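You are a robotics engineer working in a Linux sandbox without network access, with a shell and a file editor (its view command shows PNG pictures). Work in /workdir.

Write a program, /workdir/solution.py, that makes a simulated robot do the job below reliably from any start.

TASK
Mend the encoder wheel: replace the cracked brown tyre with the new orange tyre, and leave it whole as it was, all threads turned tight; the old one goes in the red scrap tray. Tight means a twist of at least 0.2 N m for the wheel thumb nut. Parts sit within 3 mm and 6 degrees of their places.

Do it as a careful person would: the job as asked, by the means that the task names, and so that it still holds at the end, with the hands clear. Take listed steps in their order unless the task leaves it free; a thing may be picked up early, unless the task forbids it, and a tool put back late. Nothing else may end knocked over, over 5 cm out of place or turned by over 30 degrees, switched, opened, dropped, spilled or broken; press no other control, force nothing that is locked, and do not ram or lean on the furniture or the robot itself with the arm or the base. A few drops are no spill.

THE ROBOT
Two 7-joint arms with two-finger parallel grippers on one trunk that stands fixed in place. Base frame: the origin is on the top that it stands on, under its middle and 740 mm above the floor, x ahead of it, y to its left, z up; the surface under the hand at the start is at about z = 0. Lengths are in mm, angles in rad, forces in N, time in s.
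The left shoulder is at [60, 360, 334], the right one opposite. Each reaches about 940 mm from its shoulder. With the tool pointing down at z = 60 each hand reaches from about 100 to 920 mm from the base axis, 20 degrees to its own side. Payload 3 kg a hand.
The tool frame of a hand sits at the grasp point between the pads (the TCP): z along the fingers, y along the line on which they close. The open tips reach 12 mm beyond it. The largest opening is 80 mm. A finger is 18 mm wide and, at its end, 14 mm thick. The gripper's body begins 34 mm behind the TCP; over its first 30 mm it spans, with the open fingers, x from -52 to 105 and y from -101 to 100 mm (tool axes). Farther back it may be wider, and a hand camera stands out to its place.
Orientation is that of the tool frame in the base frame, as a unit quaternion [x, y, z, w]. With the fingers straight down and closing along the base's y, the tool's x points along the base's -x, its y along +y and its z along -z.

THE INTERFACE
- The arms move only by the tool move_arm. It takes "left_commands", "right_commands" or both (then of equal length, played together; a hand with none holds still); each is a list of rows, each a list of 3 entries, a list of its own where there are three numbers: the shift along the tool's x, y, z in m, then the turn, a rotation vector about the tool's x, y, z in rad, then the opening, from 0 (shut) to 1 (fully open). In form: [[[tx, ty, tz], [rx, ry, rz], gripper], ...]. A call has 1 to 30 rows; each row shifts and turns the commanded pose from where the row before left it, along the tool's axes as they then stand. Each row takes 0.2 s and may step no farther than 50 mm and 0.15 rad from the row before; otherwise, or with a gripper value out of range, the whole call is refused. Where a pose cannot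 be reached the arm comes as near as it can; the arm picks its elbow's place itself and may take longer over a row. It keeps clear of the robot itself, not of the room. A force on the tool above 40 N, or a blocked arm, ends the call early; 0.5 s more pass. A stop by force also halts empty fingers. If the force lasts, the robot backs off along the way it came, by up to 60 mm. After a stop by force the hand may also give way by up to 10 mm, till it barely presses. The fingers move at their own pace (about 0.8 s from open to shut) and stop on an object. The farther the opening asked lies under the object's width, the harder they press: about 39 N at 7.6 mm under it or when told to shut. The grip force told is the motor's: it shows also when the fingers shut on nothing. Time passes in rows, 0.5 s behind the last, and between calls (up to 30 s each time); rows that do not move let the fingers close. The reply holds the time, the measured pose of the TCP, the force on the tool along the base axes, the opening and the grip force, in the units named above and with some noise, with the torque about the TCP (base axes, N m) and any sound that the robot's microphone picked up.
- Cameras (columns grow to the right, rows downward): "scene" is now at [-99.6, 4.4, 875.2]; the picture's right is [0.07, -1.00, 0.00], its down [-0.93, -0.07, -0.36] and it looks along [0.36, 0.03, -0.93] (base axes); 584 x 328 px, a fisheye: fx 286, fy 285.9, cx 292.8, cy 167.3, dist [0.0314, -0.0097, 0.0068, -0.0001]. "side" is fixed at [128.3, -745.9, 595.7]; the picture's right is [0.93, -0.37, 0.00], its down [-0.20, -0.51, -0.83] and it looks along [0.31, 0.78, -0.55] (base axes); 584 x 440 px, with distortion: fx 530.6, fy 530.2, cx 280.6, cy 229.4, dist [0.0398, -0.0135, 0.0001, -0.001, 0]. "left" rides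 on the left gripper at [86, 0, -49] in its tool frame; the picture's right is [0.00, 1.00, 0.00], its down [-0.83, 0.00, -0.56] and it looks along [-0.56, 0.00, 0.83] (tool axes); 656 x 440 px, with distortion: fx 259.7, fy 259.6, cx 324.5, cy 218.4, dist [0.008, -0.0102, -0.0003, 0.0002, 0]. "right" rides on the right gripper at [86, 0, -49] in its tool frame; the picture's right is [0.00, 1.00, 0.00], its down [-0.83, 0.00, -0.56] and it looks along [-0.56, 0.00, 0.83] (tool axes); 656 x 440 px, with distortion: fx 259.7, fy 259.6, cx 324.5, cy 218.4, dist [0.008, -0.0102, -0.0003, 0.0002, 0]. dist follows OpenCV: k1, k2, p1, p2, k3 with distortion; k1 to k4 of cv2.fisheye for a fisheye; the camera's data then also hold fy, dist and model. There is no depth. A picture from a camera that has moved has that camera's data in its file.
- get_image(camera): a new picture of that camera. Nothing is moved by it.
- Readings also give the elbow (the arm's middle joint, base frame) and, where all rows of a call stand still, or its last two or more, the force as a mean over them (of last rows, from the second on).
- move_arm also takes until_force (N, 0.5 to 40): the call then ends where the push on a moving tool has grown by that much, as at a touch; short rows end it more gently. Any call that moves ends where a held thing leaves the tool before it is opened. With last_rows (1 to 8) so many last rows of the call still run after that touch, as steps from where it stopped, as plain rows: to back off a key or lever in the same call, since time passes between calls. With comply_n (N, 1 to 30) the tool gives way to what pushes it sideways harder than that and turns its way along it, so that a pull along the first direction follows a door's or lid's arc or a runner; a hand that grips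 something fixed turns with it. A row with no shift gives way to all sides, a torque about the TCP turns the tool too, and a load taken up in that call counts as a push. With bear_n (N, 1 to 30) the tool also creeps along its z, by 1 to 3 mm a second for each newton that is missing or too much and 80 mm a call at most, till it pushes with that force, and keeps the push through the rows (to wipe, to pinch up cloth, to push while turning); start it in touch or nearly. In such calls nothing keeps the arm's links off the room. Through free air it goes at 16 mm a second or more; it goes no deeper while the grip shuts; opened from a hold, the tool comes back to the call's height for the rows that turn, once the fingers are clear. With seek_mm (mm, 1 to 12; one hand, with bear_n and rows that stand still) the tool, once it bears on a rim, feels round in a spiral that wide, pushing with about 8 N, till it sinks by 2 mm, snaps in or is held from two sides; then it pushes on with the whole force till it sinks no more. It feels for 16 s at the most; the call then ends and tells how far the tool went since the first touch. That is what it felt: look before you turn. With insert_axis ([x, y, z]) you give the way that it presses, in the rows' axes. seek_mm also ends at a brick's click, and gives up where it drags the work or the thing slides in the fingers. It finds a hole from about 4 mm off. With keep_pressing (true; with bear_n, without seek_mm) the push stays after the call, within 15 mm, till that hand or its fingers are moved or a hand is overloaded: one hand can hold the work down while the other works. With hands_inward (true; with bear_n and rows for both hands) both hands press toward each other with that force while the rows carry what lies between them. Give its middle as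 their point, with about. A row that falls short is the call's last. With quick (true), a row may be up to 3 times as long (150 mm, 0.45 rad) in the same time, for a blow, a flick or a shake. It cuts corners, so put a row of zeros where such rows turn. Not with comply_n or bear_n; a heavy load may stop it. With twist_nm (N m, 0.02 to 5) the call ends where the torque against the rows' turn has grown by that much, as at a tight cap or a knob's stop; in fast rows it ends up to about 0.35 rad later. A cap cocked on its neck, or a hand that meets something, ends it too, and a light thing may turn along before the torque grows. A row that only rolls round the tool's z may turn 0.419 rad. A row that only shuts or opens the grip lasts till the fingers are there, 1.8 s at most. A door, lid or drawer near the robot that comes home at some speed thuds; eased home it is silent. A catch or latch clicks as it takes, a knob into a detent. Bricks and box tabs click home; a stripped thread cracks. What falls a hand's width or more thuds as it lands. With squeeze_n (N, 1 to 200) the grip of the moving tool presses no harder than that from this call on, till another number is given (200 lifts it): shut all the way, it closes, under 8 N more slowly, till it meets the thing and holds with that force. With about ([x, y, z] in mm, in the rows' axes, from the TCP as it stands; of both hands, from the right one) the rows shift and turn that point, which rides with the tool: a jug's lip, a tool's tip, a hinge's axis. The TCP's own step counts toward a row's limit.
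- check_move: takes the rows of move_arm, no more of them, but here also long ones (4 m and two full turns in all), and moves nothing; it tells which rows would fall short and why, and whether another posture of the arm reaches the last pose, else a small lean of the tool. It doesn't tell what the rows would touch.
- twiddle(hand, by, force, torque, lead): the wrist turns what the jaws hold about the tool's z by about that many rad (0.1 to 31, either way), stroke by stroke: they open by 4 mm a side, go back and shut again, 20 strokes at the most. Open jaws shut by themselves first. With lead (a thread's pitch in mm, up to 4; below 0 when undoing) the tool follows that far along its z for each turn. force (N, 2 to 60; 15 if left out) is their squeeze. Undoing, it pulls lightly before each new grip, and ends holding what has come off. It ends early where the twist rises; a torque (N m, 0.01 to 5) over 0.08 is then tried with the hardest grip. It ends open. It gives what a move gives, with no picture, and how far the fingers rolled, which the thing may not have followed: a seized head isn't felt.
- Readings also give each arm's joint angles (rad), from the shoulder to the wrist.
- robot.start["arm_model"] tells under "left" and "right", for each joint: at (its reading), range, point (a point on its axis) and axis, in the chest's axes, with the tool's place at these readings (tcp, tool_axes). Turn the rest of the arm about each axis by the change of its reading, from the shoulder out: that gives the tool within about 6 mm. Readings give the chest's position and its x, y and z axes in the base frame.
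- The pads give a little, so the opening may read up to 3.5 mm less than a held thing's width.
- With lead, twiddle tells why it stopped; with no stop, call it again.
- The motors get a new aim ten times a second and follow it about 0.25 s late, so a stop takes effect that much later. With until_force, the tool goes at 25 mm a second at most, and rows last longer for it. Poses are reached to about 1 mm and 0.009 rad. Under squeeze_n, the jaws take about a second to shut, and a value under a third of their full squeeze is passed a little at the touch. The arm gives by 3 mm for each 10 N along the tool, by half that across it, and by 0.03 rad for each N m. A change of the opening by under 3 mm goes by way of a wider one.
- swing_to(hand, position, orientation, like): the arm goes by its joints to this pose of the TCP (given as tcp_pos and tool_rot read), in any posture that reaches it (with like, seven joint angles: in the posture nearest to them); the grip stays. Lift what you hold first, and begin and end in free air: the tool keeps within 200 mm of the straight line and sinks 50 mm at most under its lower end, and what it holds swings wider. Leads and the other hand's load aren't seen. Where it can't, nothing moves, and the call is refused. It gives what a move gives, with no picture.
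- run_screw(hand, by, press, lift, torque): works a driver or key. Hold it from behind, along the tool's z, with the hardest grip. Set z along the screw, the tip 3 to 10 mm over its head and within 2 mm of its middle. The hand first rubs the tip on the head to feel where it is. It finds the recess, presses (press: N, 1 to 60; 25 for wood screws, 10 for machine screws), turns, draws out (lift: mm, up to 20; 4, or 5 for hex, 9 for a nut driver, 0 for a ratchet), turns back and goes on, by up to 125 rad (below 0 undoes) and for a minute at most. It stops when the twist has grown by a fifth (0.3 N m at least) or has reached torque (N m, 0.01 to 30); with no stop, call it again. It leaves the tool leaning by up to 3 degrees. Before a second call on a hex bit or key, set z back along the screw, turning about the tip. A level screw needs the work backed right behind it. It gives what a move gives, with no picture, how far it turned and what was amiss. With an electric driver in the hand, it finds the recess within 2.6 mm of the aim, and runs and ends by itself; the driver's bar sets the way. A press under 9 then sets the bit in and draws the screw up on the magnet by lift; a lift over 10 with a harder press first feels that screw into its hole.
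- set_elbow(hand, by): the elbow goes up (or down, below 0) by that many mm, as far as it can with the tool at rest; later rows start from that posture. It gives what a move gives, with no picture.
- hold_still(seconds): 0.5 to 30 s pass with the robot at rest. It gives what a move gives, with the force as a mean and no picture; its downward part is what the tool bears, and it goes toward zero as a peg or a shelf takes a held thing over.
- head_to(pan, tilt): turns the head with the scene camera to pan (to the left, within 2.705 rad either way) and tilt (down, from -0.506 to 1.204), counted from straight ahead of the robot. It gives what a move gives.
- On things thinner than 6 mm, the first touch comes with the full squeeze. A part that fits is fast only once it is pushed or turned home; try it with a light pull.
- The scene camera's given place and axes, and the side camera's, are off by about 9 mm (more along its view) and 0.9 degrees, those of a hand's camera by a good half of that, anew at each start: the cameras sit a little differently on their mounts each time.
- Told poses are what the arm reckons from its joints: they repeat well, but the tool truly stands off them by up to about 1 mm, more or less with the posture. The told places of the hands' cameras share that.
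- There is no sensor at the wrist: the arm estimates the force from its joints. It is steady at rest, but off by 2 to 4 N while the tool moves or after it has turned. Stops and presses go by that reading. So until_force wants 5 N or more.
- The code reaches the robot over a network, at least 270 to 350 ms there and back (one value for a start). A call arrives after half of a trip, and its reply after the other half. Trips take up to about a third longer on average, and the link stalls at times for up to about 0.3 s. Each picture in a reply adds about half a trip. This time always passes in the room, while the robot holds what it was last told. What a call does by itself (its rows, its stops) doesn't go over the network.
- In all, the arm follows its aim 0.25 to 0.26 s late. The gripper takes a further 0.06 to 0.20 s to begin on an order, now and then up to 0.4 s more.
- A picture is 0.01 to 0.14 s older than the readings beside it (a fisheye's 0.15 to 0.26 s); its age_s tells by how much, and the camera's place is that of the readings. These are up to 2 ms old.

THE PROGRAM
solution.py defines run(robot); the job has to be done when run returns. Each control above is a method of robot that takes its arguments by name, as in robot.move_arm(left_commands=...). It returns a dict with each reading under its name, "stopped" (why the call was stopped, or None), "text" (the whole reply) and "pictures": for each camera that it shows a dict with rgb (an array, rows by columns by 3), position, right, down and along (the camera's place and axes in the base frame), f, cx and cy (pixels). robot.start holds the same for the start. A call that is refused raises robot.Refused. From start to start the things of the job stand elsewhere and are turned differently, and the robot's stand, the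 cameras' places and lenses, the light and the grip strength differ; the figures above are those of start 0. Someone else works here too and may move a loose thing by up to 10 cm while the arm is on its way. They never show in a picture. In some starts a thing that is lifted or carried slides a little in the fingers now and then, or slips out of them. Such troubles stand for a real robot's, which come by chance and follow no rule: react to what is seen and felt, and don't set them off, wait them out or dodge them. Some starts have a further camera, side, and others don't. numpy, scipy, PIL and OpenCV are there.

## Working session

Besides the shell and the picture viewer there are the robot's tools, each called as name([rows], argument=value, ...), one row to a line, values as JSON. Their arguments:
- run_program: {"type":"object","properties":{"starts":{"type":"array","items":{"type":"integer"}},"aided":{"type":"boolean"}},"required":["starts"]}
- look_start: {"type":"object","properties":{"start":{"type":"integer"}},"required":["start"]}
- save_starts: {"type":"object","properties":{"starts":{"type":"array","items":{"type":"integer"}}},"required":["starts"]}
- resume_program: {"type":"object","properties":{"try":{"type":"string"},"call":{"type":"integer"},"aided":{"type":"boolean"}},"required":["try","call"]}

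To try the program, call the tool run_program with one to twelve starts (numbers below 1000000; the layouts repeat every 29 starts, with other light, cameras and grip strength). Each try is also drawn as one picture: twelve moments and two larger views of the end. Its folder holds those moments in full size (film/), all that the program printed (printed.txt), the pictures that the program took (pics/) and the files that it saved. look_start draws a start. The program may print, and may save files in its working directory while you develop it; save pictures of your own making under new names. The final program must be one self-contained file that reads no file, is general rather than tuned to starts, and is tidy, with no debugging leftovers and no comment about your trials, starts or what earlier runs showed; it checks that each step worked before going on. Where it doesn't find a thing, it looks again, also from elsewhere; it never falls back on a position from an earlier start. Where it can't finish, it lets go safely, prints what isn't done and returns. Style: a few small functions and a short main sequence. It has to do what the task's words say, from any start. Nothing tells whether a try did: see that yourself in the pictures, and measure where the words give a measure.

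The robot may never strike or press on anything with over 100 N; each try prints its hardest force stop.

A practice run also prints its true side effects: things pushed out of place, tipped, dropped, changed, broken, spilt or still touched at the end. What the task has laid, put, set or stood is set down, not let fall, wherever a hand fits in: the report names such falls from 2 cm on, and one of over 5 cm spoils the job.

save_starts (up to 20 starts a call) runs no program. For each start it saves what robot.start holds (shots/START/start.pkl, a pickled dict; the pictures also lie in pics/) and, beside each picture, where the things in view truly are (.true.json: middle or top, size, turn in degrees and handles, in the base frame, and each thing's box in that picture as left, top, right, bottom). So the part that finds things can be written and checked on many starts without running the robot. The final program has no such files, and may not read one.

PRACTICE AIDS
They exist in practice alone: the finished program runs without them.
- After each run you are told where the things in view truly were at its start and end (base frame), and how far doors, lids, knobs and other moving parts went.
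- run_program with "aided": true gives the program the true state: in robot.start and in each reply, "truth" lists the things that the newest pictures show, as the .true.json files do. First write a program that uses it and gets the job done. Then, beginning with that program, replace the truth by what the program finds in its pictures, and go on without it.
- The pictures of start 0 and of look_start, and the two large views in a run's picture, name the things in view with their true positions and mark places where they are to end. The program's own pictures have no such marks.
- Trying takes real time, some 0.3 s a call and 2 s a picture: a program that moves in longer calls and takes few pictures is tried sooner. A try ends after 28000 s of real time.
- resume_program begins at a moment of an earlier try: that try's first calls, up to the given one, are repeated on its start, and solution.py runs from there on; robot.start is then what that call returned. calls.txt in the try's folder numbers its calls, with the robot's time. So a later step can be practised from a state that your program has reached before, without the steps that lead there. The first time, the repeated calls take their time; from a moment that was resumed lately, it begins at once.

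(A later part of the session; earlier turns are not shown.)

run_program(starts=[7,8,12,13,15,16,18,19], aided=true)

```text
start 7: the program ran to its end; ended at 1184 s after 666 calls; force stops 0; side effects: none; picture: runs/024_start7/film.png
truly, at the start (base frame, mm): new orange tyre middle [138.0, 184.0, 8.0], turned -109.0 degrees; blue side plate middle [270.0, -50.0, 91.0], turned -90.0 degrees; wheel thumb nut middle [270.0, -50.0, 105.0], turned -90.0 degrees; cracked brown tyre middle [270.0, -50.0, 76.0], turned -90.0 degrees; scrap top [320.0, -285.0, 4.0], turned -90.0 degrees; leaflet middle [540.0, -28.0, 133.0], turned -86.0 degrees; smooth black tyre middle [385.0, 150.0, 8.0], turned -90.0 degrees; core tube middle [365.0, -565.0, 26.0], turned -90.0 degrees; plunger needle middle [295.0, -560.0, 29.0], turned -90.0 degrees; red scrap tray middle [320.0, -285.0, 14.0], turned -90.0 degrees; core tube middle [361.0, -625.0, 26.0], turned -90.0 degrees
truly, at the end (base frame, mm): new orange tyre middle [271.0, -50.0, 76.0], turned -127.0 degrees; blue side plate middle [270.0, -49.0, 91.0], turned 148.0 degrees; wheel thumb nut middle [270.0, -50.0, 105.0], turned -112.0 degrees; cracked brown tyre middle [319.0, -286.0, 12.0], turned 149.0 degrees; scrap top [321.0, -286.0, 4.0], turned -90.0 degrees; red scrap tray middle [321.0, -286.0, 14.0], turned -90.0 degrees; plunger needle middle [295.0, -560.0, 29.0], turned -90.0 degrees; core tube middle [365.0, -565.0, 26.0], turned -90.0 degrees; leaflet middle [540.0, -28.0, 133.0], turned -86.0 degrees; small blue seal middle [222.0, -545.0, 4.0], turned -90.0 degrees; plunger needle middle [295.0, -605.0, 29.0], turned -90.0 degrees; needle holder middle [295.0, -605.0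, 14.0], turned -90.0 degrees; core tube middle [361.0, -625.0, 26.0], turned -90.0 degrees; small blue seal middle [226.0, -605.0, 4.0], turned -90.0 degrees; plunger needle middle [295.0, -650.0, 29.0], turned -90.0 degrees
117 DROP thumb nut [270. -50. 150.]
118 Trouble: the thumb nut slipped out of the fingers
236 DROP old tyre [ 310. -222.  151.]
237 Trouble: the old tyre slipped out of the fingers
345 DROP new tyre [269. -50. 150.]
346 Trouble: the new tyre slipped out of the fingers
437 DROP side plate [258.   1. 150.]
438 Trouble: the side plate slipped out of the fingers
666 The wheel has its new tyre, the nut is tight, and the old tyre is in the tray.

start 8: the program ran to its end; ended at 1062 s after 649 calls; force stops 0; side effects: et worn was dropped, not set down; picture: runs/024_start8/film.png
truly, at the start (base frame, mm): new orange tyre middle [307.0, 384.0, 8.0], turned -11.0 degrees; blue side plate middle [220.0, 100.0, 91.0], turned -90.0 degrees; wheel thumb nut middle [220.0, 100.0, 105.0], turned -90.0 degrees; cracked brown tyre middle [220.0, 100.0, 76.0], turned -90.0 degrees; scrap top [270.0, -135.0, 4.0], turned -90.0 degrees; leaflet middle [521.0, 19.0, 133.0], turned -92.0 degrees; red scrap tray middle [270.0, -135.0, 14.0], turned -90.0 degrees; smooth black tyre middle [335.0, 300.0, 8.0], turned -90.0 degrees
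truly, at the end (base frame, mm): new orange tyre middle [220.0, 100.0, 76.0], turned 155.0 degrees; blue side plate middle [220.0, 100.0, 91.0], turned -91.0 degrees; wheel thumb nut middle [220.0, 100.0, 105.0], turned 153.0 degrees; cracked brown tyre middle [266.0, -117.0, 12.0], turned 90.0 degrees; scrap top [270.0, -135.0, 4.0], turned -90.0 degrees; red scrap tray middle [270.0, -135.0, 14.0], turned -90.0 degrees; leaflet middle [521.0, 19.0, 133.0], turned -92.0 degrees; plunger needle middle [245.0, -410.0, 29.0], turned -90.0 degrees; core tube middle [315.0, -415.0, 26.0], turned -90.0 degrees; small blue seal middle [172.0, -395.0, 4.0], turned -90.0 degrees; plunger needle middle [245.0, -455.0, 29.0], turned -90.0 degrees; needle holder middle [245.0, -455.0, 14.0], turned -90.0 degrees; core tube middle [311.0, -475.0, 26.0], turned -90.0 degrees; small blue seal middle [176.0, -455.0, 4.0], turned -90.0 degrees; plunger needle middle [245.0, -500.0, 29.0], turned -90.0 degrees
123 DROP thumb nut [221. 101. 148.]
124 Trouble: the thumb nut slipped out of the fingers
195 DROP side plate [281. -20.  63.]
196 Trouble: the side plate slipped out of the fingers
219 DROP old tyre [ 264. -128.  151.]
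220 Trouble: the old tyre slipped out of the fingers
299 DROP new tyre [226. 113. 149.]
300 Trouble: the new tyre slipped out of the fingers
331 Trouble: something is in the way of the new tyre
343 Trouble: something is in the way of the new tyre
358 Trouble: something is in the way of the new tyre
370 Trouble: something is in the way of the new tyre
382 Trouble: something is in the way of the new tyre
412 Trouble: the fingers met something on their way to the new tyre
470 DROP side plate [221. 100. 131.]
471 Trouble: the side plate slipped out of the fingers
500 DROP thumb nut [151.  58. 150.]
501 Trouble: the thumb nut slipped out of the fingers
649 The wheel has its new tyre, the nut is tight, and the old tyre is in the tray.

start 12: the program ran to its end; ended at 891 s after 491 calls; force stops 0; side effects: et worn was dropped, not set down; picture: runs/024_start12/film.png
truly, at the start (base frame, mm): new orange tyre middle [313.0, -77.0, 8.0], turned 122.0 degrees; blue side plate middle [220.0, 0.0, 91.0], turned -90.0 degrees; wheel thumb nut middle [220.0, 0.0, 105.0], turned -90.0 degrees; cracked brown tyre middle [220.0, 0.0, 76.0], turned -90.0 degrees; scrap top [270.0, -235.0, 4.0], turned -90.0 degrees; leaflet middle [500.0, -58.0, 133.0], turned -89.0 degrees; smooth black tyre middle [335.0, 200.0, 8.0], turned -90.0 degrees; core tube middle [315.0, -515.0, 26.0], turned -90.0 degrees; plunger needle middle [245.0, -510.0, 29.0], turned -90.0 degrees; core tube middle [311.0, -575.0, 26.0], turned -90.0 degrees; plunger needle middle [245.0, -555.0, 29.0], turned -90.0 degrees; red scrap tray middle [270.0, -235.0, 14.0], turned -90.0 degrees
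truly, at the end (base frame, mm): new orange tyre middle [221.0, 0.0, 76.0], turned -10.0 degrees; blue side plate middle [220.0, 0.0, 91.0], turned 12.0 degrees; wheel thumb nut middle [220.0, 0.0, 105.0], turned 166.0 degrees; cracked brown tyre middle [264.0, -235.0, 12.0], turned -98.0 degrees; scrap top [270.0, -235.0, 4.0], turned -90.0 degrees; red scrap tray middle [270.0, -235.0, 14.0], turned -90.0 degrees; leaflet middle [500.0, -58.0, 133.0], turned -89.0 degrees; plunger needle middle [245.0, -510.0, 29.0], turned -90.0 degrees; core tube middle [315.0, -515.0, 26.0], turned -90.0 degrees; small blue seal middle [172.0, -495.0, 4.0], turned -90.0 degrees; plunger needle middle [245.0, -555.0, 29.0], turned -90.0 degrees; needle holder middle [245.0, -555.0, 14.0], turned -90.0 degrees; core tube middle [311.0, -575.0, 26.0], turned -90.0 degrees; small blue seal middle [176.0, -555.0, 4.0], turned -90.0 degrees; plunger needle middle [245.0, -600.0, 29.0], turned -90.0 degrees
184 DROP side plate [240. -64. 150.]
185 Trouble: the side plate slipped out of the fingers
212 DROP old tyre [ 266. -237.  148.]
213 Trouble: the old tyre slipped out of the fingers
256 DROP new tyre [300. -69. 150.]
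257 Trouble: the new tyre slipped out of the fingers
352 DROP thumb nut [259. 116. 150.]
353 Trouble: the thumb nut slipped out of the fingers
491 The wheel has its new tyre, the nut is tight, and the old tyre is in the tray.

start 13: the program ran to its end; ended at 836 s after 490 calls; force stops 0; side effects: none; picture: runs/024_start13/film.png
truly, at the start (base frame, mm): new orange tyre middle [141.0, 90.0, 8.0], turned 16.0 degrees; blue side plate middle [270.0, 50.0, 91.0], turned -90.0 degrees; wheel thumb nut middle [270.0, 50.0, 105.0], turned -90.0 degrees; cracked brown tyre middle [270.0, 50.0, 76.0], turned -90.0 degrees; scrap top [320.0, -185.0, 4.0], turned -90.0 degrees; leaflet middle [547.0, 116.0, 133.0], turned -87.0 degrees; smooth black tyre middle [385.0, 250.0, 8.0], turned -90.0 degrees; red scrap tray middle [320.0, -185.0, 14.0], turned -90.0 degrees
truly, at the end (base frame, mm): new orange tyre middle [270.0, 50.0, 76.0], turned 168.0 degrees; blue side plate middle [270.0, 50.0, 91.0], turned 148.0 degrees; wheel thumb nut middle [270.0, 50.0, 105.0], turned 52.0 degrees; cracked brown tyre middle [318.0, -185.0, 12.0], turned -90.0 degrees; scrap top [320.0, -185.0, 4.0], turned -90.0 degrees; red scrap tray middle [320.0, -185.0, 14.0], turned -90.0 degrees; plunger needle middle [295.0, -460.0, 29.0], turned -90.0 degrees; core tube middle [365.0, -465.0, 26.0], turned -90.0 degrees; small blue seal middle [222.0, -445.0, 4.0], turned -90.0 degrees; plunger needle middle [295.0, -505.0, 29.0], turned -90.0 degrees; needle holder middle [295.0, -505.0, 14.0], turned -90.0 degrees; leaflet middle [547.0, 116.0, 133.0], turned -87.0 degrees; core tube middle [361.0, -525.0, 26.0], turned -90.0 degrees; small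 blue seal middle [226.0, -505.0, 4.0], turned -90.0 degrees; plunger needle middle [295.0, -550.0, 29.0], turned -90.0 degrees
123 DROP thumb nut [270.  50. 150.]
124 Trouble: the thumb nut slipped out of the fingers
186 DROP side plate [275.  62. 150.]
187 Trouble: the side plate slipped out of the fingers
278 DROP new tyre [269.  49. 120.]
279 Trouble: the new tyre slipped out of the fingers
366 DROP side plate [270.  50. 131.]
367 Trouble: the side plate slipped out of the fingers
396 DROP thumb nut [268.  49. 122.]
490 The wheel has its new tyre, the nut is tight, and the old tyre is in the tray.

start 15: the program ran to its end; ended at 972 s after 529 calls; force stops 0; side effects: et worn was dropped, not set down; picture: runs/024_start15/film.png
truly, at the start (base frame, mm): new orange tyre middle [116.0, 125.0, 8.0], turned -54.0 degrees; blue side plate middle [270.0, 50.0, 91.0], turned -90.0 degrees; wheel thumb nut middle [270.0, 50.0, 105.0], turned -90.0 degrees; cracked brown tyre middle [270.0, 50.0, 76.0], turned -90.0 degrees; scrap top [320.0, -185.0, 4.0], turned -90.0 degrees; leaflet middle [562.0, 18.0, 133.0], turned -96.0 degrees; smooth black tyre middle [385.0, 250.0, 8.0], turned -90.0 degrees; red scrap tray middle [320.0, -185.0, 14.0], turned -90.0 degrees
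truly, at the end (base frame, mm): new orange tyre middle [270.0, 49.0, 76.0], turned -60.0 degrees; blue side plate middle [270.0, 50.0, 91.0], turned 1.0 degrees; wheel thumb nut middle [270.0, 50.0, 105.0], turned 158.0 degrees; cracked brown tyre middle [318.0, -192.0, 12.0], turned -91.0 degrees; scrap top [320.0, -185.0, 4.0], turned -90.0 degrees; red scrap tray middle [320.0, -185.0, 14.0], turned -90.0 degrees; plunger needle middle [295.0, -460.0, 29.0], turned -90.0 degrees; leaflet middle [562.0, 18.0, 133.0], turned -96.0 degrees; core tube middle [365.0, -465.0, 26.0], turned -90.0 degrees; small blue seal middle [222.0, -445.0, 4.0], turned -90.0 degrees; plunger needle middle [295.0, -505.0, 29.0], turned -90.0 degrees; needle holder middle [295.0, -505.0, 14.0], turned -90.0 degrees; core tube middle [361.0, -525.0, 26.0], turned -90.0 degrees; small blue seal middle [226.0, -505.0, 4.0], turned -90.0 degrees; plunger needle middle [295.0, -550.0, 29.0], turned -90.0 degrees
120 DROP thumb nut [241. -33. 150.]
121 Trouble: the thumb nut slipped out of the fingers
147 DROP side plate [218. -87. 150.]
148 Trouble: the side plate slipped out of the fingers
170 DROP old tyre [ 318. -185.  150.]
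171 Trouble: the old tyre slipped out of the fingers
199 DROP new tyre [268.  50. 102.]
200 Trouble: the new tyre slipped out of the fingers
224 DROP side plate [256.   2. 150.]
225 Trouble: the side plate slipped out of the fingers
244 Trouble: the fingers did not close round the side plate
260 Trouble: the fingers did not close round the side plate
279 Trouble: the side plate slipped out of the fingers
335 DROP thumb nut [361. -46. 357.]
336 Trouble: the thumb nut slipped out of the fingers
529 The wheel has its new tyre, the nut is tight, and the old tyre is in the tray.

start 16: the program ran to its end; ended at 1049 s after 588 calls; force stops 0; side effects: none; picture: runs/024_start16/film.png
truly, at the start (base frame, mm): new orange tyre middle [229.0, 274.0, 8.0], turned 115.0 degrees; blue side plate middle [270.0, 50.0, 91.0], turned -90.0 degrees; wheel thumb nut middle [270.0, 50.0, 105.0], turned -90.0 degrees; cracked brown tyre middle [270.0, 50.0, 76.0], turned -90.0 degrees; scrap top [320.0, -185.0, 4.0], turned -90.0 degrees; leaflet middle [579.0, -32.0, 133.0], turned -92.0 degrees; smooth black tyre middle [385.0, 250.0, 8.0], turned -90.0 degrees; red scrap tray middle [320.0, -185.0, 14.0], turned -90.0 degrees
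truly, at the end (base frame, mm): new orange tyre middle [270.0, 50.0, 76.0], turned 10.0 degrees; blue side plate middle [269.0, 50.0, 91.0], turned 160.0 degrees; wheel thumb nut middle [270.0, 50.0, 105.0], turned 14.0 degrees; cracked brown tyre middle [319.0, -185.0, 12.0], turned -90.0 degrees; scrap top [320.0, -185.0, 4.0], turned -90.0 degrees; red scrap tray middle [320.0, -185.0, 14.0], turned -90.0 degrees; leaflet middle [579.0, -32.0, 133.0], turned -92.0 degrees; plunger needle middle [295.0, -460.0, 29.0], turned -90.0 degrees; core tube middle [365.0, -465.0, 26.0], turned -90.0 degrees; small blue seal middle [222.0, -445.0, 4.0], turned -90.0 degrees; plunger needle middle [295.0, -505.0, 29.0], turned -90.0 degrees; needle holder middle [295.0, -505.0, 14.0], turned -90.0 degrees; core tube middle [361.0, -525.0, 26.0], turned -90.0 degrees; small blue seal middle [226.0, -505.0, 4.0], turned -90.0 degrees; plunger needle middle [295.0, -550.0, 29.0], turned -90.0 degrees
125 DROP thumb nut [271.  50. 150.]
126 Trouble: the thumb nut slipped out of the fingers
262 DROP new tyre [271.  82. 150.]
263 Trouble: the new tyre slipped out of the fingers
337 DROP side plate [244. -33. 150.]
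338 Trouble: the side plate slipped out of the fingers
390 DROP thumb nut [299. 127. 150.]
391 Trouble: the thumb nut slipped out of the fingers
588 The wheel has its new tyre, the nut is tight, and the old tyre is in the tray.

start 18: the program ran to its end; ended at 1012 s after 548 calls; force stops 0; side effects: none; picture: runs/024_start18/film.png
truly, at the start (base frame, mm): new orange tyre middle [115.0, 123.0, 8.0], turned 105.0 degrees; blue side plate middle [220.0, 50.0, 91.0], turned -90.0 degrees; wheel thumb nut middle [220.0, 50.0, 105.0], turned -90.0 degrees; cracked brown tyre middle [220.0, 50.0, 76.0], turned -90.0 degrees; scrap top [270.0, -185.0, 4.0], turned -90.0 degrees; leaflet middle [520.0, 107.0, 133.0], turned -87.0 degrees; smooth black tyre middle [335.0, 250.0, 8.0], turned -90.0 degrees; red scrap tray middle [270.0, -185.0, 14.0], turned -90.0 degrees
truly, at the end (base frame, mm): new orange tyre middle [220.0, 50.0, 76.0], turned 106.0 degrees; blue side plate middle [220.0, 50.0, 91.0], turned 153.0 degrees; wheel thumb nut middle [220.0, 50.0, 105.0], turned -50.0 degrees; cracked brown tyre middle [265.0, -185.0, 12.0], turned -87.0 degrees; scrap top [264.0, -185.0, 4.0], turned -86.0 degrees; red scrap tray middle [264.0, -185.0, 14.0], turned -86.0 degrees; core tube middle [315.0, -465.0, 26.0], turned -90.0 degrees; small blue seal middle [172.0, -445.0, 4.0], turned -90.0 degrees; needle holder middle [245.0, -505.0, 14.0], turned -90.0 degrees; leaflet middle [520.0, 107.0, 133.0], turned -87.0 degrees; core tube middle [311.0, -525.0, 26.0], turned -90.0 degrees; plunger needle middle [245.0, -550.0, 29.0], turned -90.0 degrees
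118 DROP thumb nut [267. 189.  58.]
119 Trouble: the thumb nut slipped out of the fingers
146 DROP side plate [298. 138. 150.]
147 Trouble: the side plate slipped out of the fingers
277 DROP side plate [387. 183. 230.]
278 Trouble: the side plate slipped out of the fingers
338 DROP thumb nut [ 335. -128.  478.]
339 Trouble: the thumb nut slipped out of the fingers
548 The wheel has its new tyre, the nut is tight, and the old tyre is in the tray.

start 19: the program ran to its end; ended at 1186 s after 684 calls; force stops 0; side effects: none; picture: runs/024_start19/film.png
truly, at the start (base frame, mm): new orange tyre middle [151.0, 177.0, 8.0], turned 123.0 degrees; blue side plate middle [270.0, 50.0, 91.0], turned -90.0 degrees; wheel thumb nut middle [270.0, 50.0, 105.0], turned -90.0 degrees; cracked brown tyre middle [270.0, 50.0, 76.0], turned -90.0 degrees; scrap top [320.0, -185.0, 4.0], turned -90.0 degrees; leaflet middle [529.0, 59.0, 133.0], turned -90.0 degrees; smooth black tyre middle [385.0, 250.0, 8.0], turned -90.0 degrees; red scrap tray middle [320.0, -185.0, 14.0], turned -90.0 degrees; core tube middle [365.0, -465.0, 26.0], turned -90.0 degrees
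truly, at the end (base frame, mm): new orange tyre middle [270.0, 50.0, 76.0], turned 108.0 degrees; blue side plate middle [270.0, 50.0, 91.0], turned -90.0 degrees; wheel thumb nut middle [270.0, 50.0, 105.0], turned 90.0 degrees; cracked brown tyre middle [319.0, -186.0, 12.0], turned -90.0 degrees; scrap top [320.0, -185.0, 4.0], turned -90.0 degrees; red scrap tray middle [320.0, -185.0, 14.0], turned -90.0 degrees; plunger needle middle [295.0, -460.0, 29.0], turned -90.0 degrees; leaflet middle [529.0, 59.0, 133.0], turned -90.0 degrees; core tube middle [365.0, -465.0, 26.0], turned -90.0 degrees; small blue seal middle [222.0, -445.0, 4.0], turned -90.0 degrees; plunger needle middle [295.0, -505.0, 29.0], turned -90.0 degrees; needle holder middle [295.0, -505.0, 14.0], turned -90.0 degrees; core tube middle [361.0, -525.0, 26.0], turned -90.0 degrees; small blue seal middle [226.0, -505.0, 4.0], turned -90.0 degrees; plunger needle middle [295.0, -550.0, 29.0], turned -90.0 degrees
122 DROP thumb nut [270.  50. 150.]
123 Trouble: the thumb nut slipped out of the fingers
195 DROP side plate [236. -58. 150.]
196 Trouble: the side plate slipped out of the fingers
252 DROP new tyre [206. 130. 150.]
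253 Trouble: the new tyre slipped out of the fingers
304 DROP side plate [258.   7. 150.]
305 Trouble: the side plate slipped out of the fingers
326 Trouble: the side plate slipped out of the fingers
372 Trouble: the side plate slipped out of the fingers
403 Trouble: the fingers met something on their way to the side plate
420 Trouble: the fingers met something on their way to the side plate
437 Trouble: the fingers met something on their way to the side plate
454 Trouble: the fingers met something on their way to the side plate
684 The wheel has its new tyre, the nut is tight, and the old tyre is in the tray.
```

```bash
cd /workdir && ls && cat dev/build.sh && cat src/1_vision.py
```

```text
dev
log.txt
old
pics
runs
shots
solution.py
src
start0
#!/bin/bash
cd /workdir; cat src/[0-9]*.py "$@" > solution.py; python3 -c "import solution"; wc -l solution.py
"""Change the tyre of the encoder wheel.

The scene camera finds things roughly. A hand camera, calibrated on the four bolts of the wheel's
base, measures each part by its rims, on the bench and in the fingers. Units: mm, rad, N, N m.
"""
from collections import namedtuple
from contextlib import suppress
from functools import cached_property
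from itertools import product

import cv2
import numpy as np
from scipy import ndimage
from scipy.optimize import least_squares
from scipy.spatial.transform import Rotation

AHEAD, LEFT, UP = np.eye(3)
FLAT = np.array([1.0, 1.0, 0.0])

# drums: (radius, bottom, top) from the part's middle; the last drum is the one to grip.
# grip: height of the TCP over that drum's middle. seat: height of the part's middle on the wheel.
# entry: height of the hub or stud that its bore goes over. least: quality of fit that counts as seen.
Part = namedtuple("Part", "name colour drums bore grip seat entry least")
NUT = Part("thumb nut", "steel", ((8.0, -7.5, -2.5), (13.2, -2.5, 7.5)), 4.0, 3.8, 105.5, 110.0, 0.36)
PLATE = Part("side plate", "blue", ((23.7, -7.0, -3.0), (14.75, -3.0, 7.0)), 4.3, 8.3, 91.0, 110.0, 0.35)
OLD_TYRE = Part("old tyre", "brown", ((27.5, -8.0, 8.0),), 17.0, 5.5, 76.0, 84.0, 0.21)
NEW_TYRE = Part("new tyre", "orange", ((27.5, -8.0, 8.0),), 17.0, 5.5, 76.0, 84.0, 0.34)
BOLTS = np.array([(x, y, 10.0) for x in (-32.0, 32.0) for y in (-62.0, 62.0)])
WASHER_RADIUS = 7.0
THREAD_PITCH, THREAD_LENGTH, TIGHT = 1.25, 7.5, 0.2
TRAY_SIZE = np.array([110.0, 130.0, 28.0])
MAT_COLOUR = np.float32([0.38, 0.47, 0.41])
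PLAIN_BROWN = np.float32([0.24, 0.14, 0.05])

Lie = namedtuple("Lie", "centre axis")
Frame = namedtuple("Frame", "origin turn")


def yawed(angle):
    return Rotation.from_euler("z", angle)


def unit(vectors):
    return vectors / (np.linalg.norm(vectors, axis=-1, keepdims=True) + 1e-9)


def apart(a, b):
    """Level distance between points."""
    return np.linalg.norm((a - b)[..., :2], axis=-1)


def tilt(lie):
    return np.arccos(np.clip(lie.axis[2], -1, 1))


def underside(part, axis):
    """How far the part reaches below its middle."""
    return max(radius * np.hypot(*axis[:2]) - level * axis[2] for radius, *levels in part.drums for level in levels)


def grid(centre, half_x, half_y, cell):
    """Level grid of points round a centre."""
    x, y = np.mgrid[-half_x:half_x + cell / 2:cell, -half_y:half_y + cell / 2:cell]
    return centre + np.stack([x, y, 0 * x], axis=-1)


CELL = 2.0
BENCH = grid(np.array([290.0, 0.0, 0.0]), 370, 600, CELL)


# ---------------------------------------------------------------- pictures

def sample(image, pixels):
    """Values of an image at an array of pixels; zero outside it."""
    table = pixels.astype(np.float32).reshape(len(pixels), -1, 2)
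    return cv2.remap(image, table, None, cv2.INTER_LINEAR).reshape(pixels.shape[:-1] + image.shape[2:])


def greenness(rgb):
    return 1 - (rgb[..., 0] + rgb[..., 2] + 0.04) / (2 * rgb[..., 1] + 0.04)


class View:
    """A picture, balanced on the green mat. mount corrects the camera's told place and axes."""

    def __init__(self, picture, mount):
        self.picture, self.blurs = picture, {}
        self.remount(mount)
        rgb = picture["rgb"].astype(np.float32) / 255
        soft = cv2.GaussianBlur(rgb, (0, 0), 3)
        lit = soft[soft[..., 1] > min(0.2, soft[..., 1].max() / 2)]
        mat = lit[greenness(lit) > np.percentile(greenness(lit), 90) - 0.04]
        self.rgb = rgb * MAT_COLOUR / np.median(mat, axis=0)

    def remount(self, mount):
        axes = np.column_stack([self.picture[key] for key in ("right", "down", "along")])
        self.origin = self.picture["position"] + axes @ mount[:3]
        self.axes = axes @ Rotation.from_rotvec(mount[3:]).as_matrix()

    def project(self, points):
        lens, k = self.picture, self.picture.get("dist", np.zeros(5))
        local = (points - self.origin) @ self.axes
        depth = np.maximum(local[..., 2], 0.4 * np.hypot(local[..., 0], local[..., 1]) + 1e-6)
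        x, y = local[..., 0] / depth, local[..., 1] / depth
        r2 = x * x + y * y + 1e-12
        if lens.get("model") == "fisheye":
            t2 = np.arctan(np.sqrt(r2)) ** 2
            gain = np.sqrt(t2 / r2) * (1 + t2 * (k[0] + t2 * (k[1] + t2 * (k[2] + t2 * k[3]))))
            u, v = x * gain, y * gain
        else:
            gain = 1 + r2 * (k[0] + r2 * (k[1] + r2 * k[4])) + 2 * (k[2] * y + k[3] * x)
            u, v = x * gain + k[3] * r2, y * gain + k[2] * r2
        return np.stack([lens["f"] * u + lens["cx"], lens.get("fy", lens["f"]) * v + lens["cy"]], -1)

    @cached_property
    def masks(self):
        soft = cv2.GaussianBlur(self.rgb, (0, 0), 0.7)
        hue, strength, value = cv2.split(cv2.cvtColor(soft, cv2.COLOR_RGB2HSV))
        green = greenness(cv2.GaussianBlur(self.rgb, (0, 0), 1.2))
        orange = (hue > 15) & (hue < 36) & (strength > 0.55) & (value > 0.24)
        masks = {
            "mat": (green > 0.08) & (hue > 85) & (hue < 180) & (value > 0.27),
            "blue": (hue > 195) & (hue < 235) & (strength > 0.38) & (value > 0.17),
            "red": ((hue < 12) | (hue > 340)) & (strength > 0.35) & (value > 0.2),
            "orange": orange,
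            "brown": (hue > 20) & (hue < 65) & (strength > 0.28) & ~orange,
            "steel": (green < 0.09) & (strength < 0.27) & (value > 0.2),
        }
        return {name: mask.astype(np.float32) for name, mask in masks.items()}

    def shows(self, colour, points):
        return sample(self.masks[colour], self.project(points))

    def blurred(self, colour, sigma):
        """The picture, without the old tyre's pattern and with a colour's mask as a fourth channel."""
        if (colour, sigma) not in self.blurs:
            plain = np.where(self.masks[colour][..., None] * (colour == "brown"), PLAIN_BROWN, self.rgb)
            self.blurs[colour, sigma] = cv2.GaussianBlur(np.dstack([plain, self.masks[colour]]), (0, 0), sigma)
        return self.blurs[colour, sigma]

    def outline(self, rings):
        """(pixels, their normals) of rings of points."""
        pixels = self.project(rings)
        along = unit(np.roll(pixels, 1, axis=-2) - np.roll(pixels, -1, axis=-2))
        return pixels, along[..., ::-1] * (1, -1)


# ---------------------------------------------------------------- finding things

def spot_filter(image, inner, outer, margin):
    """How much a ring or disc stands out from a band round it; radii in cells."""
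    size = int(outer + 2 * margin) + 1
    radius = np.hypot(*np.mgrid[-size:size + 1, -size:size + 1])
    spot = (radius >= inner) & (radius <= outer)
    band = (radius > outer + margin) & (radius <= outer + 2 * margin)
    return cv2.filter2D(image, -1, spot / spot.sum() - band / band.sum())


def likeness(view, part, points):
    """For a level grid of points: how much the colours there look like the part."""
    radius = max(drum[0] for drum in part.drums)
    return spot_filter(view.shows(part.colour, points), part.bore / CELL, radius / CELL, 8 / CELL)


def peaks(scores, points, least):
    """The points where the scores peak, best first."""
    top = (scores > least) & (scores == ndimage.maximum_filter(scores, 25))
    found = []
    for point in points[top][np.argsort(-scores[top])]:
        if all(apart(point, other) > 25 for other in found):
            found.append(point)
    return found


def broad(view, points):
    """For a level grid of points: which lie off the mat, or behind a thing much larger than the parts."""
    bench = ndimage.uniform_filter(view.shows("mat", points) + view.shows("red", points), int(30 / CELL))
    return ndimage.grey_opening(bench < 0.5, int(140 / CELL))


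def sightings(view, part):
    """The places on the bench where the colours look like the part, likeliest first."""
    points = BENCH + 12 * UP
    return peaks(likeness(view, part, points) * ~ndimage.minimum_filter(broad(view, points), 15), points, 0.25)


def find_tray(view):
    """Frame of the red tray, with y along its long side, or None."""
    points = BENCH + TRAY_SIZE[2] * UP
    red = (view.shows("red", points) > 0.5).astype(np.uint8)
    outlines = cv2.findContours(cv2.morphologyEx(red, cv2.MORPH_OPEN, np.ones((3, 3))),
                                cv2.RETR_EXTERNAL, cv2.CHAIN_APPROX_SIMPLE)[0]
    for outline in sorted(outlines, key=cv2.contourArea, reverse=True)[:3]:
        corners = cv2.boxPoints(cv2.minAreaRect(outline))[:, ::-1] * CELL + points[0, 0, :2]
        sides = sorted(np.diff(corners[:3], axis=0), key=np.linalg.norm)
        if np.all(np.abs(np.linalg.norm(sides, axis=1) - TRAY_SIZE[:2]) < 25):
            return Frame(np.append(corners.mean(axis=0), 0), yawed(np.arctan2(-sides[1][0], sides[1][1])))
    return None


def washer_map(view, points, cell):
    """For a level grid of points: how much each looks like a bright washer on the dark base."""
    light = sample(view.rgb.min(axis=2), view.project(points))
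    ground = ndimage.grey_opening(ndimage.gaussian_filter(light, 1 / cell), int(18 / cell))
    bright = np.clip((light / (ground + 0.03) - 1.3) / 0.7, 0, 1)
    return spot_filter(bright, 0, WASHER_RADIUS / cell, 2 / cell)


def find_wheel(view):
    """Rough frame of the wheel's base, from its pattern of bolts and its blue plate, or None."""
    points = BENCH + BOLTS[0, 2] * UP
    washers = ndimage.gaussian_filter(ndimage.maximum_filter(washer_map(view, points, CELL), 4), 1)
    plate = ndimage.maximum_filter(likeness(view, PLATE, BENCH + PLATE.seat * UP), 9)
    cells = np.argwhere(plate > 0.15)
    best, frame = 0.25, None
    for yaw in np.radians(np.arange(-90, 90, 2)) if len(cells) else ():
        offsets = yawed(yaw).apply(BOLTS)[:, None, :2] / CELL
        scores = ndimage.map_coordinates(washers, (cells + offsets).T, order=1)
        scores = np.sort(scores, axis=1)[:, :3].mean(axis=1)
        if scores.max() > best:
            best, frame = scores.max(), Frame(BENCH[tuple(cells[scores.argmax()])], yawed(yaw))
    return frame


def find_bolts(view, wheel, within):
    """[(bolt in the base's frame, its pixel)] for the bolts seen within so many mm of their places."""
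    found, cell = [], 0.25
    for bolt in BOLTS:
        place = wheel.origin + wheel.turn.apply(bolt)
        points = grid(place, within + 16, within + 16, cell)
        scores = washer_map(view, points, cell) * (apart(points, place) < within + 2)
        if scores.max() > 0.6:
            weights = np.maximum(scores - 0.8 * scores.max(), 0)
            found.append((bolt, view.project(np.tensordot(weights, points) / weights.sum())))
    return found


def find_nut(view, wheel):
    """Like find_bolts, for the thumb nut on its seat: a mark near the camera."""
    seat = NUT.seat * UP
    lie, quality = fit_part(view, NUT, Lie(wheel.origin + seat, UP), (4 * AHEAD, 4 * LEFT), crowd=15)
    return [(seat, view.project(lie.centre))] if quality > NUT.least else []


def bolt_misses(view, wheel, bolts):
    return [miss for bolt, pixel in bolts
            for miss in view.project(wheel.origin + wheel.turn.apply(bolt)) - pixel]


def fit_mount(views, wheel, with_nut):
    """(mount of a hand camera, frame of the wheel) that explain the bolts in these views, or None."""
    def unpack(x):
        for view in views:
            view.remount(x[:6])
        return Frame(np.append(x[6:8], 0), yawed(x[8]))

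    def misses(x):
        frame = unpack(x)
        pixels = [miss for view, bolts in zip(views, seen) for miss in bolt_misses(view, frame, bolts)]
        return np.r_[pixels, x[:3] / 40, x[3:6] / 0.05]

    x = np.r_[np.zeros(6), wheel.origin[:2], wheel.turn.as_rotvec()[2]]
    for within in (16, 6, 2):
        seen = [find_bolts(view, unpack(x), within) for view in views]
        if sum(map(len, seen)) < 2 * len(views):
            return None
        if with_nut and within < 8:
            seen = [bolts + 3 * find_nut(view, unpack(x)) for view, bolts in zip(views, seen)]
        result = least_squares(misses, x, loss="soft_l1", f_scale=0.3, x_scale="jac")
        x = result.x
    return (x[:6], unpack(x)) if np.median(np.abs(result.fun)) < 0.5 else None


def wheel_in(view, wheel):
    """Where the wheel's axis stands by this view's bolts, which cancels the error of the arm's posture."""
    bolts = find_bolts(view, wheel, 3)

    def misses(shift):
        return np.r_[bolt_misses(view, Frame(wheel.origin + shift, wheel.turn), bolts), 0.3 * shift]

    return wheel.origin + least_squares(misses, np.zeros(3), loss="soft_l1", f_scale=0.3).x


def rims(view, part, centres, axes, count):
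    """For many guesses of how a part lies: (a ring on its face, [(a rim, which of its points show)])."""
    eye = view.origin - centres
    height = np.sum(eye * axes, axis=1, keepdims=True)
    toward = unit(eye - height * axes)
    reach = np.sum(eye * toward, axis=1, keepdims=True)
    angles = np.linspace(0, 2 * np.pi, count, endpoint=False)
    cos, sin = np.cos(angles), np.sin(angles)
    spokes = cos[:, None] * toward[:, None] + sin[:, None] * np.cross(axes, toward)[:, None]

    def ring(radius, level):
        return (centres + level * axes)[:, None] + radius * spokes

    bore = ring(part.bore, np.where(height > 0, part.drums[-1][2], part.drums[0][1]))
    found = [(bore, np.ones(bore.shape[:2], bool))]
    for drum, (end, facing) in product(part.drums, ((1, -1), (2, 1))):
        radius, level = drum[0], drum[end]
        seen = (facing * (height - level) > 0) | (reach * cos > radius)
        for other in set(part.drums) - {drum}:
            for cut in np.linspace(other[1] + 0.1, other[2] - 0.1, 3):
                t = (cut - level) / (height - level + 1e-6)
                passing = np.hypot((1 - t) * radius * cos + t * reach, (1 - t) * radius * sin)
                seen &= (t < 0) | (passing > other[0])
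        found.append((ring(radius, level), seen))
    radius, bottom, top = part.drums[-1]
    return ring(0.4 * part.bore + 0.6 * radius, np.where(height > 0, top, bottom)), found


def agreement(view, part, centres, axes):
    """For many guesses: from 0 to 1, how well the part's colour fills its face and edges follow its rims."""
    face, edges = rims(view, part, centres, axes, 32)
    rings, seen = (np.stack(column, axis=1) for column in zip(*edges))
    pixels, normals = view.outline(rings)
    along = normals[..., ::-1] * (1, -1)
    a, b, c, d = (sample(view.blurred(part.colour, 1.1), pixels + 1.8 * way) for way in (normals, -normals, along, -along))
    weights = np.float32([1, 1, 1, 0 if part is NUT else 0.02])
    step, slip = np.sqrt((a - b) ** 2 @ weights), np.sqrt((c - d) ** 2 @ weights)
    edge = np.maximum(step - 0.7 * slip, 0) / (step + 0.08) * np.minimum(0.3 + np.maximum(a, b)[..., 3], 1)
    found, shown = (seen * edge).sum(axis=2), seen.sum(axis=2)
    widest = 1 + 2 * part.drums.index(max(part.drums)) + np.arange(2)
    outer, bore = found[:, widest].sum(axis=1) / shown[:, widest].sum(axis=1), found[:, 0] / shown[:, 0]
    whole = found.sum(axis=1) / np.sqrt(100 * shown.sum(axis=1))
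    filled = view.shows(part.colour, face).mean(axis=1)
    facing = np.abs(np.sum(unit(view.origin - centres) * axes, axis=1))
    return whole * np.minimum([0.15 + filled, 0.4 + 1.7 * facing, 1.2 * outer / (whole + 0.01), 0.4 + 1.5 * bore], 1).prod(axis=0)


def sharpen(view, part, lies, x):
    """Improve the numbers x of a lie till its rims run along the nearest edges."""
    offsets = np.arange(-3, 3.01, 0.1)

    def rings(x):
        return map(np.vstack, zip(*rims(view, part, *lies(x[None]), 90)[1]))

    def misses(x):
        off = np.sum((view.project(next(rings(x)))[seen] - pixels) * normals, axis=1) - edge
        return np.r_[weight * off, 0.3 * x]

    for reach in (2.5, 1.5, 1.5):
        points, seen = rings(x)
        pixels, normals = (values[seen] for values in view.outline(points))
        a, b = (sample(view.blurred(part.colour, 0.7), pixels[:, None] + (offsets[:, None] + side) * normals[:, None])
                for side in (0.5, -0.5))
        steps = ndimage.gaussian_filter1d(np.linalg.norm((a - b)[..., :3], axis=-1), 4)
        steps *= (steps > np.roll(steps, 1, 1)) & (steps > np.roll(steps, -1, 1)) & (np.abs(offsets) < 2.9)
        steps *= np.exp(-(offsets / reach) ** 2 / 2)
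        edge, weight = offsets[steps.argmax(axis=1)], np.minimum(steps.max(axis=1) / 0.04, 1)
        x = least_squares(misses, x, loss="cauchy", f_scale=0.3 * reach, xtol=1e-3).x
    return x


def fit_part(view, part, guess, shifts, tilts=(), crowd=50):
    """(lie, quality) of the part, searched by evolution within the given shifts and tilts of a guess."""
    moves = np.array([np.r_[s, 0, 0, 0] for s in shifts] + [np.r_[0, 0, 0, t] for t in tilts])

    def lies(x):
        return guess.centre + x @ moves[:, :3], Rotation.from_rotvec(x @ moves[:, 3:]).apply(guess.axis)

    rng = np.random.default_rng(0)
    x = rng.uniform(-1, 1, (20 * crowd, len(moves))) * rng.uniform(0.2, 1, (20 * crowd, 1))
    scores = agreement(view, part, *lies(x))
    for _ in range(8 * len(moves)):
        best = np.argsort(-scores)[:crowd]
        a, b, c = x[rng.choice(best, (3, 2 * crowd))]
        fresh = np.clip(a + rng.uniform(0.2, 0.8, (2 * crowd, 1)) * (b - c), -1, 1)
        x, scores = np.vstack([x[best], fresh]), np.r_[scores[best], agreement(view, part, *lies(fresh))]
    return Lie(*lies(np.clip(sharpen(view, part, lies, x[scores.argmax()]), -1.2, 1.2))), scores.max()


def fit_any_way(view, part, centre, within, axes):
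    """(lie, quality) of the part near a point: flat, either way up, unless it fits much better near one of the axes."""
    two_sided, shifts = len(part.drums) > 1, within * np.eye(3)
    fits = [fit_part(view, part, Lie(centre, axis), shifts) for axis in (UP, -UP)[:1 + two_sided]]
    for axis in axes:
        lie, quality = fit_part(view, part, Lie(centre, axis), shifts, 0.7 * np.linalg.svd(axis[None])[2][1:])
        fits.append((lie if two_sided or lie.axis[2] > 0 else Lie(lie.centre, -lie.axis), 0.8 * quality))
    return max(fits, key=lambda fit: fit[1])


def lie_near(view, part, guess):
    """How the part lies near a guess; the guess stands if only its colour shows there. None if it is gone."""
    lie, quality = fit_any_way(view, part, guess.centre, 10, [guess.axis])
    if quality > 0.8 * part.least:
        return lie
    face, _ = rims(view, part, guess.centre[None], guess.axis[None], 32)
    return guess if view.shows(part.colour, face).mean() > 0.7 else None


def lie_among(view, part, places):
    """How the part lies at the first place that shows it clearly, or else at the best; None if at none."""
    axes = (UP, AHEAD, LEFT, -UP, -AHEAD, -LEFT)[:3 * len(part.drums)]
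    best, found = part.least, None
    for place in places:
        lie, quality = fit_any_way(view, part, place, 14, axes)
        if quality > best:
            best, found = quality, lie
        if best > 1.4 * part.least:
            break
    return found
```

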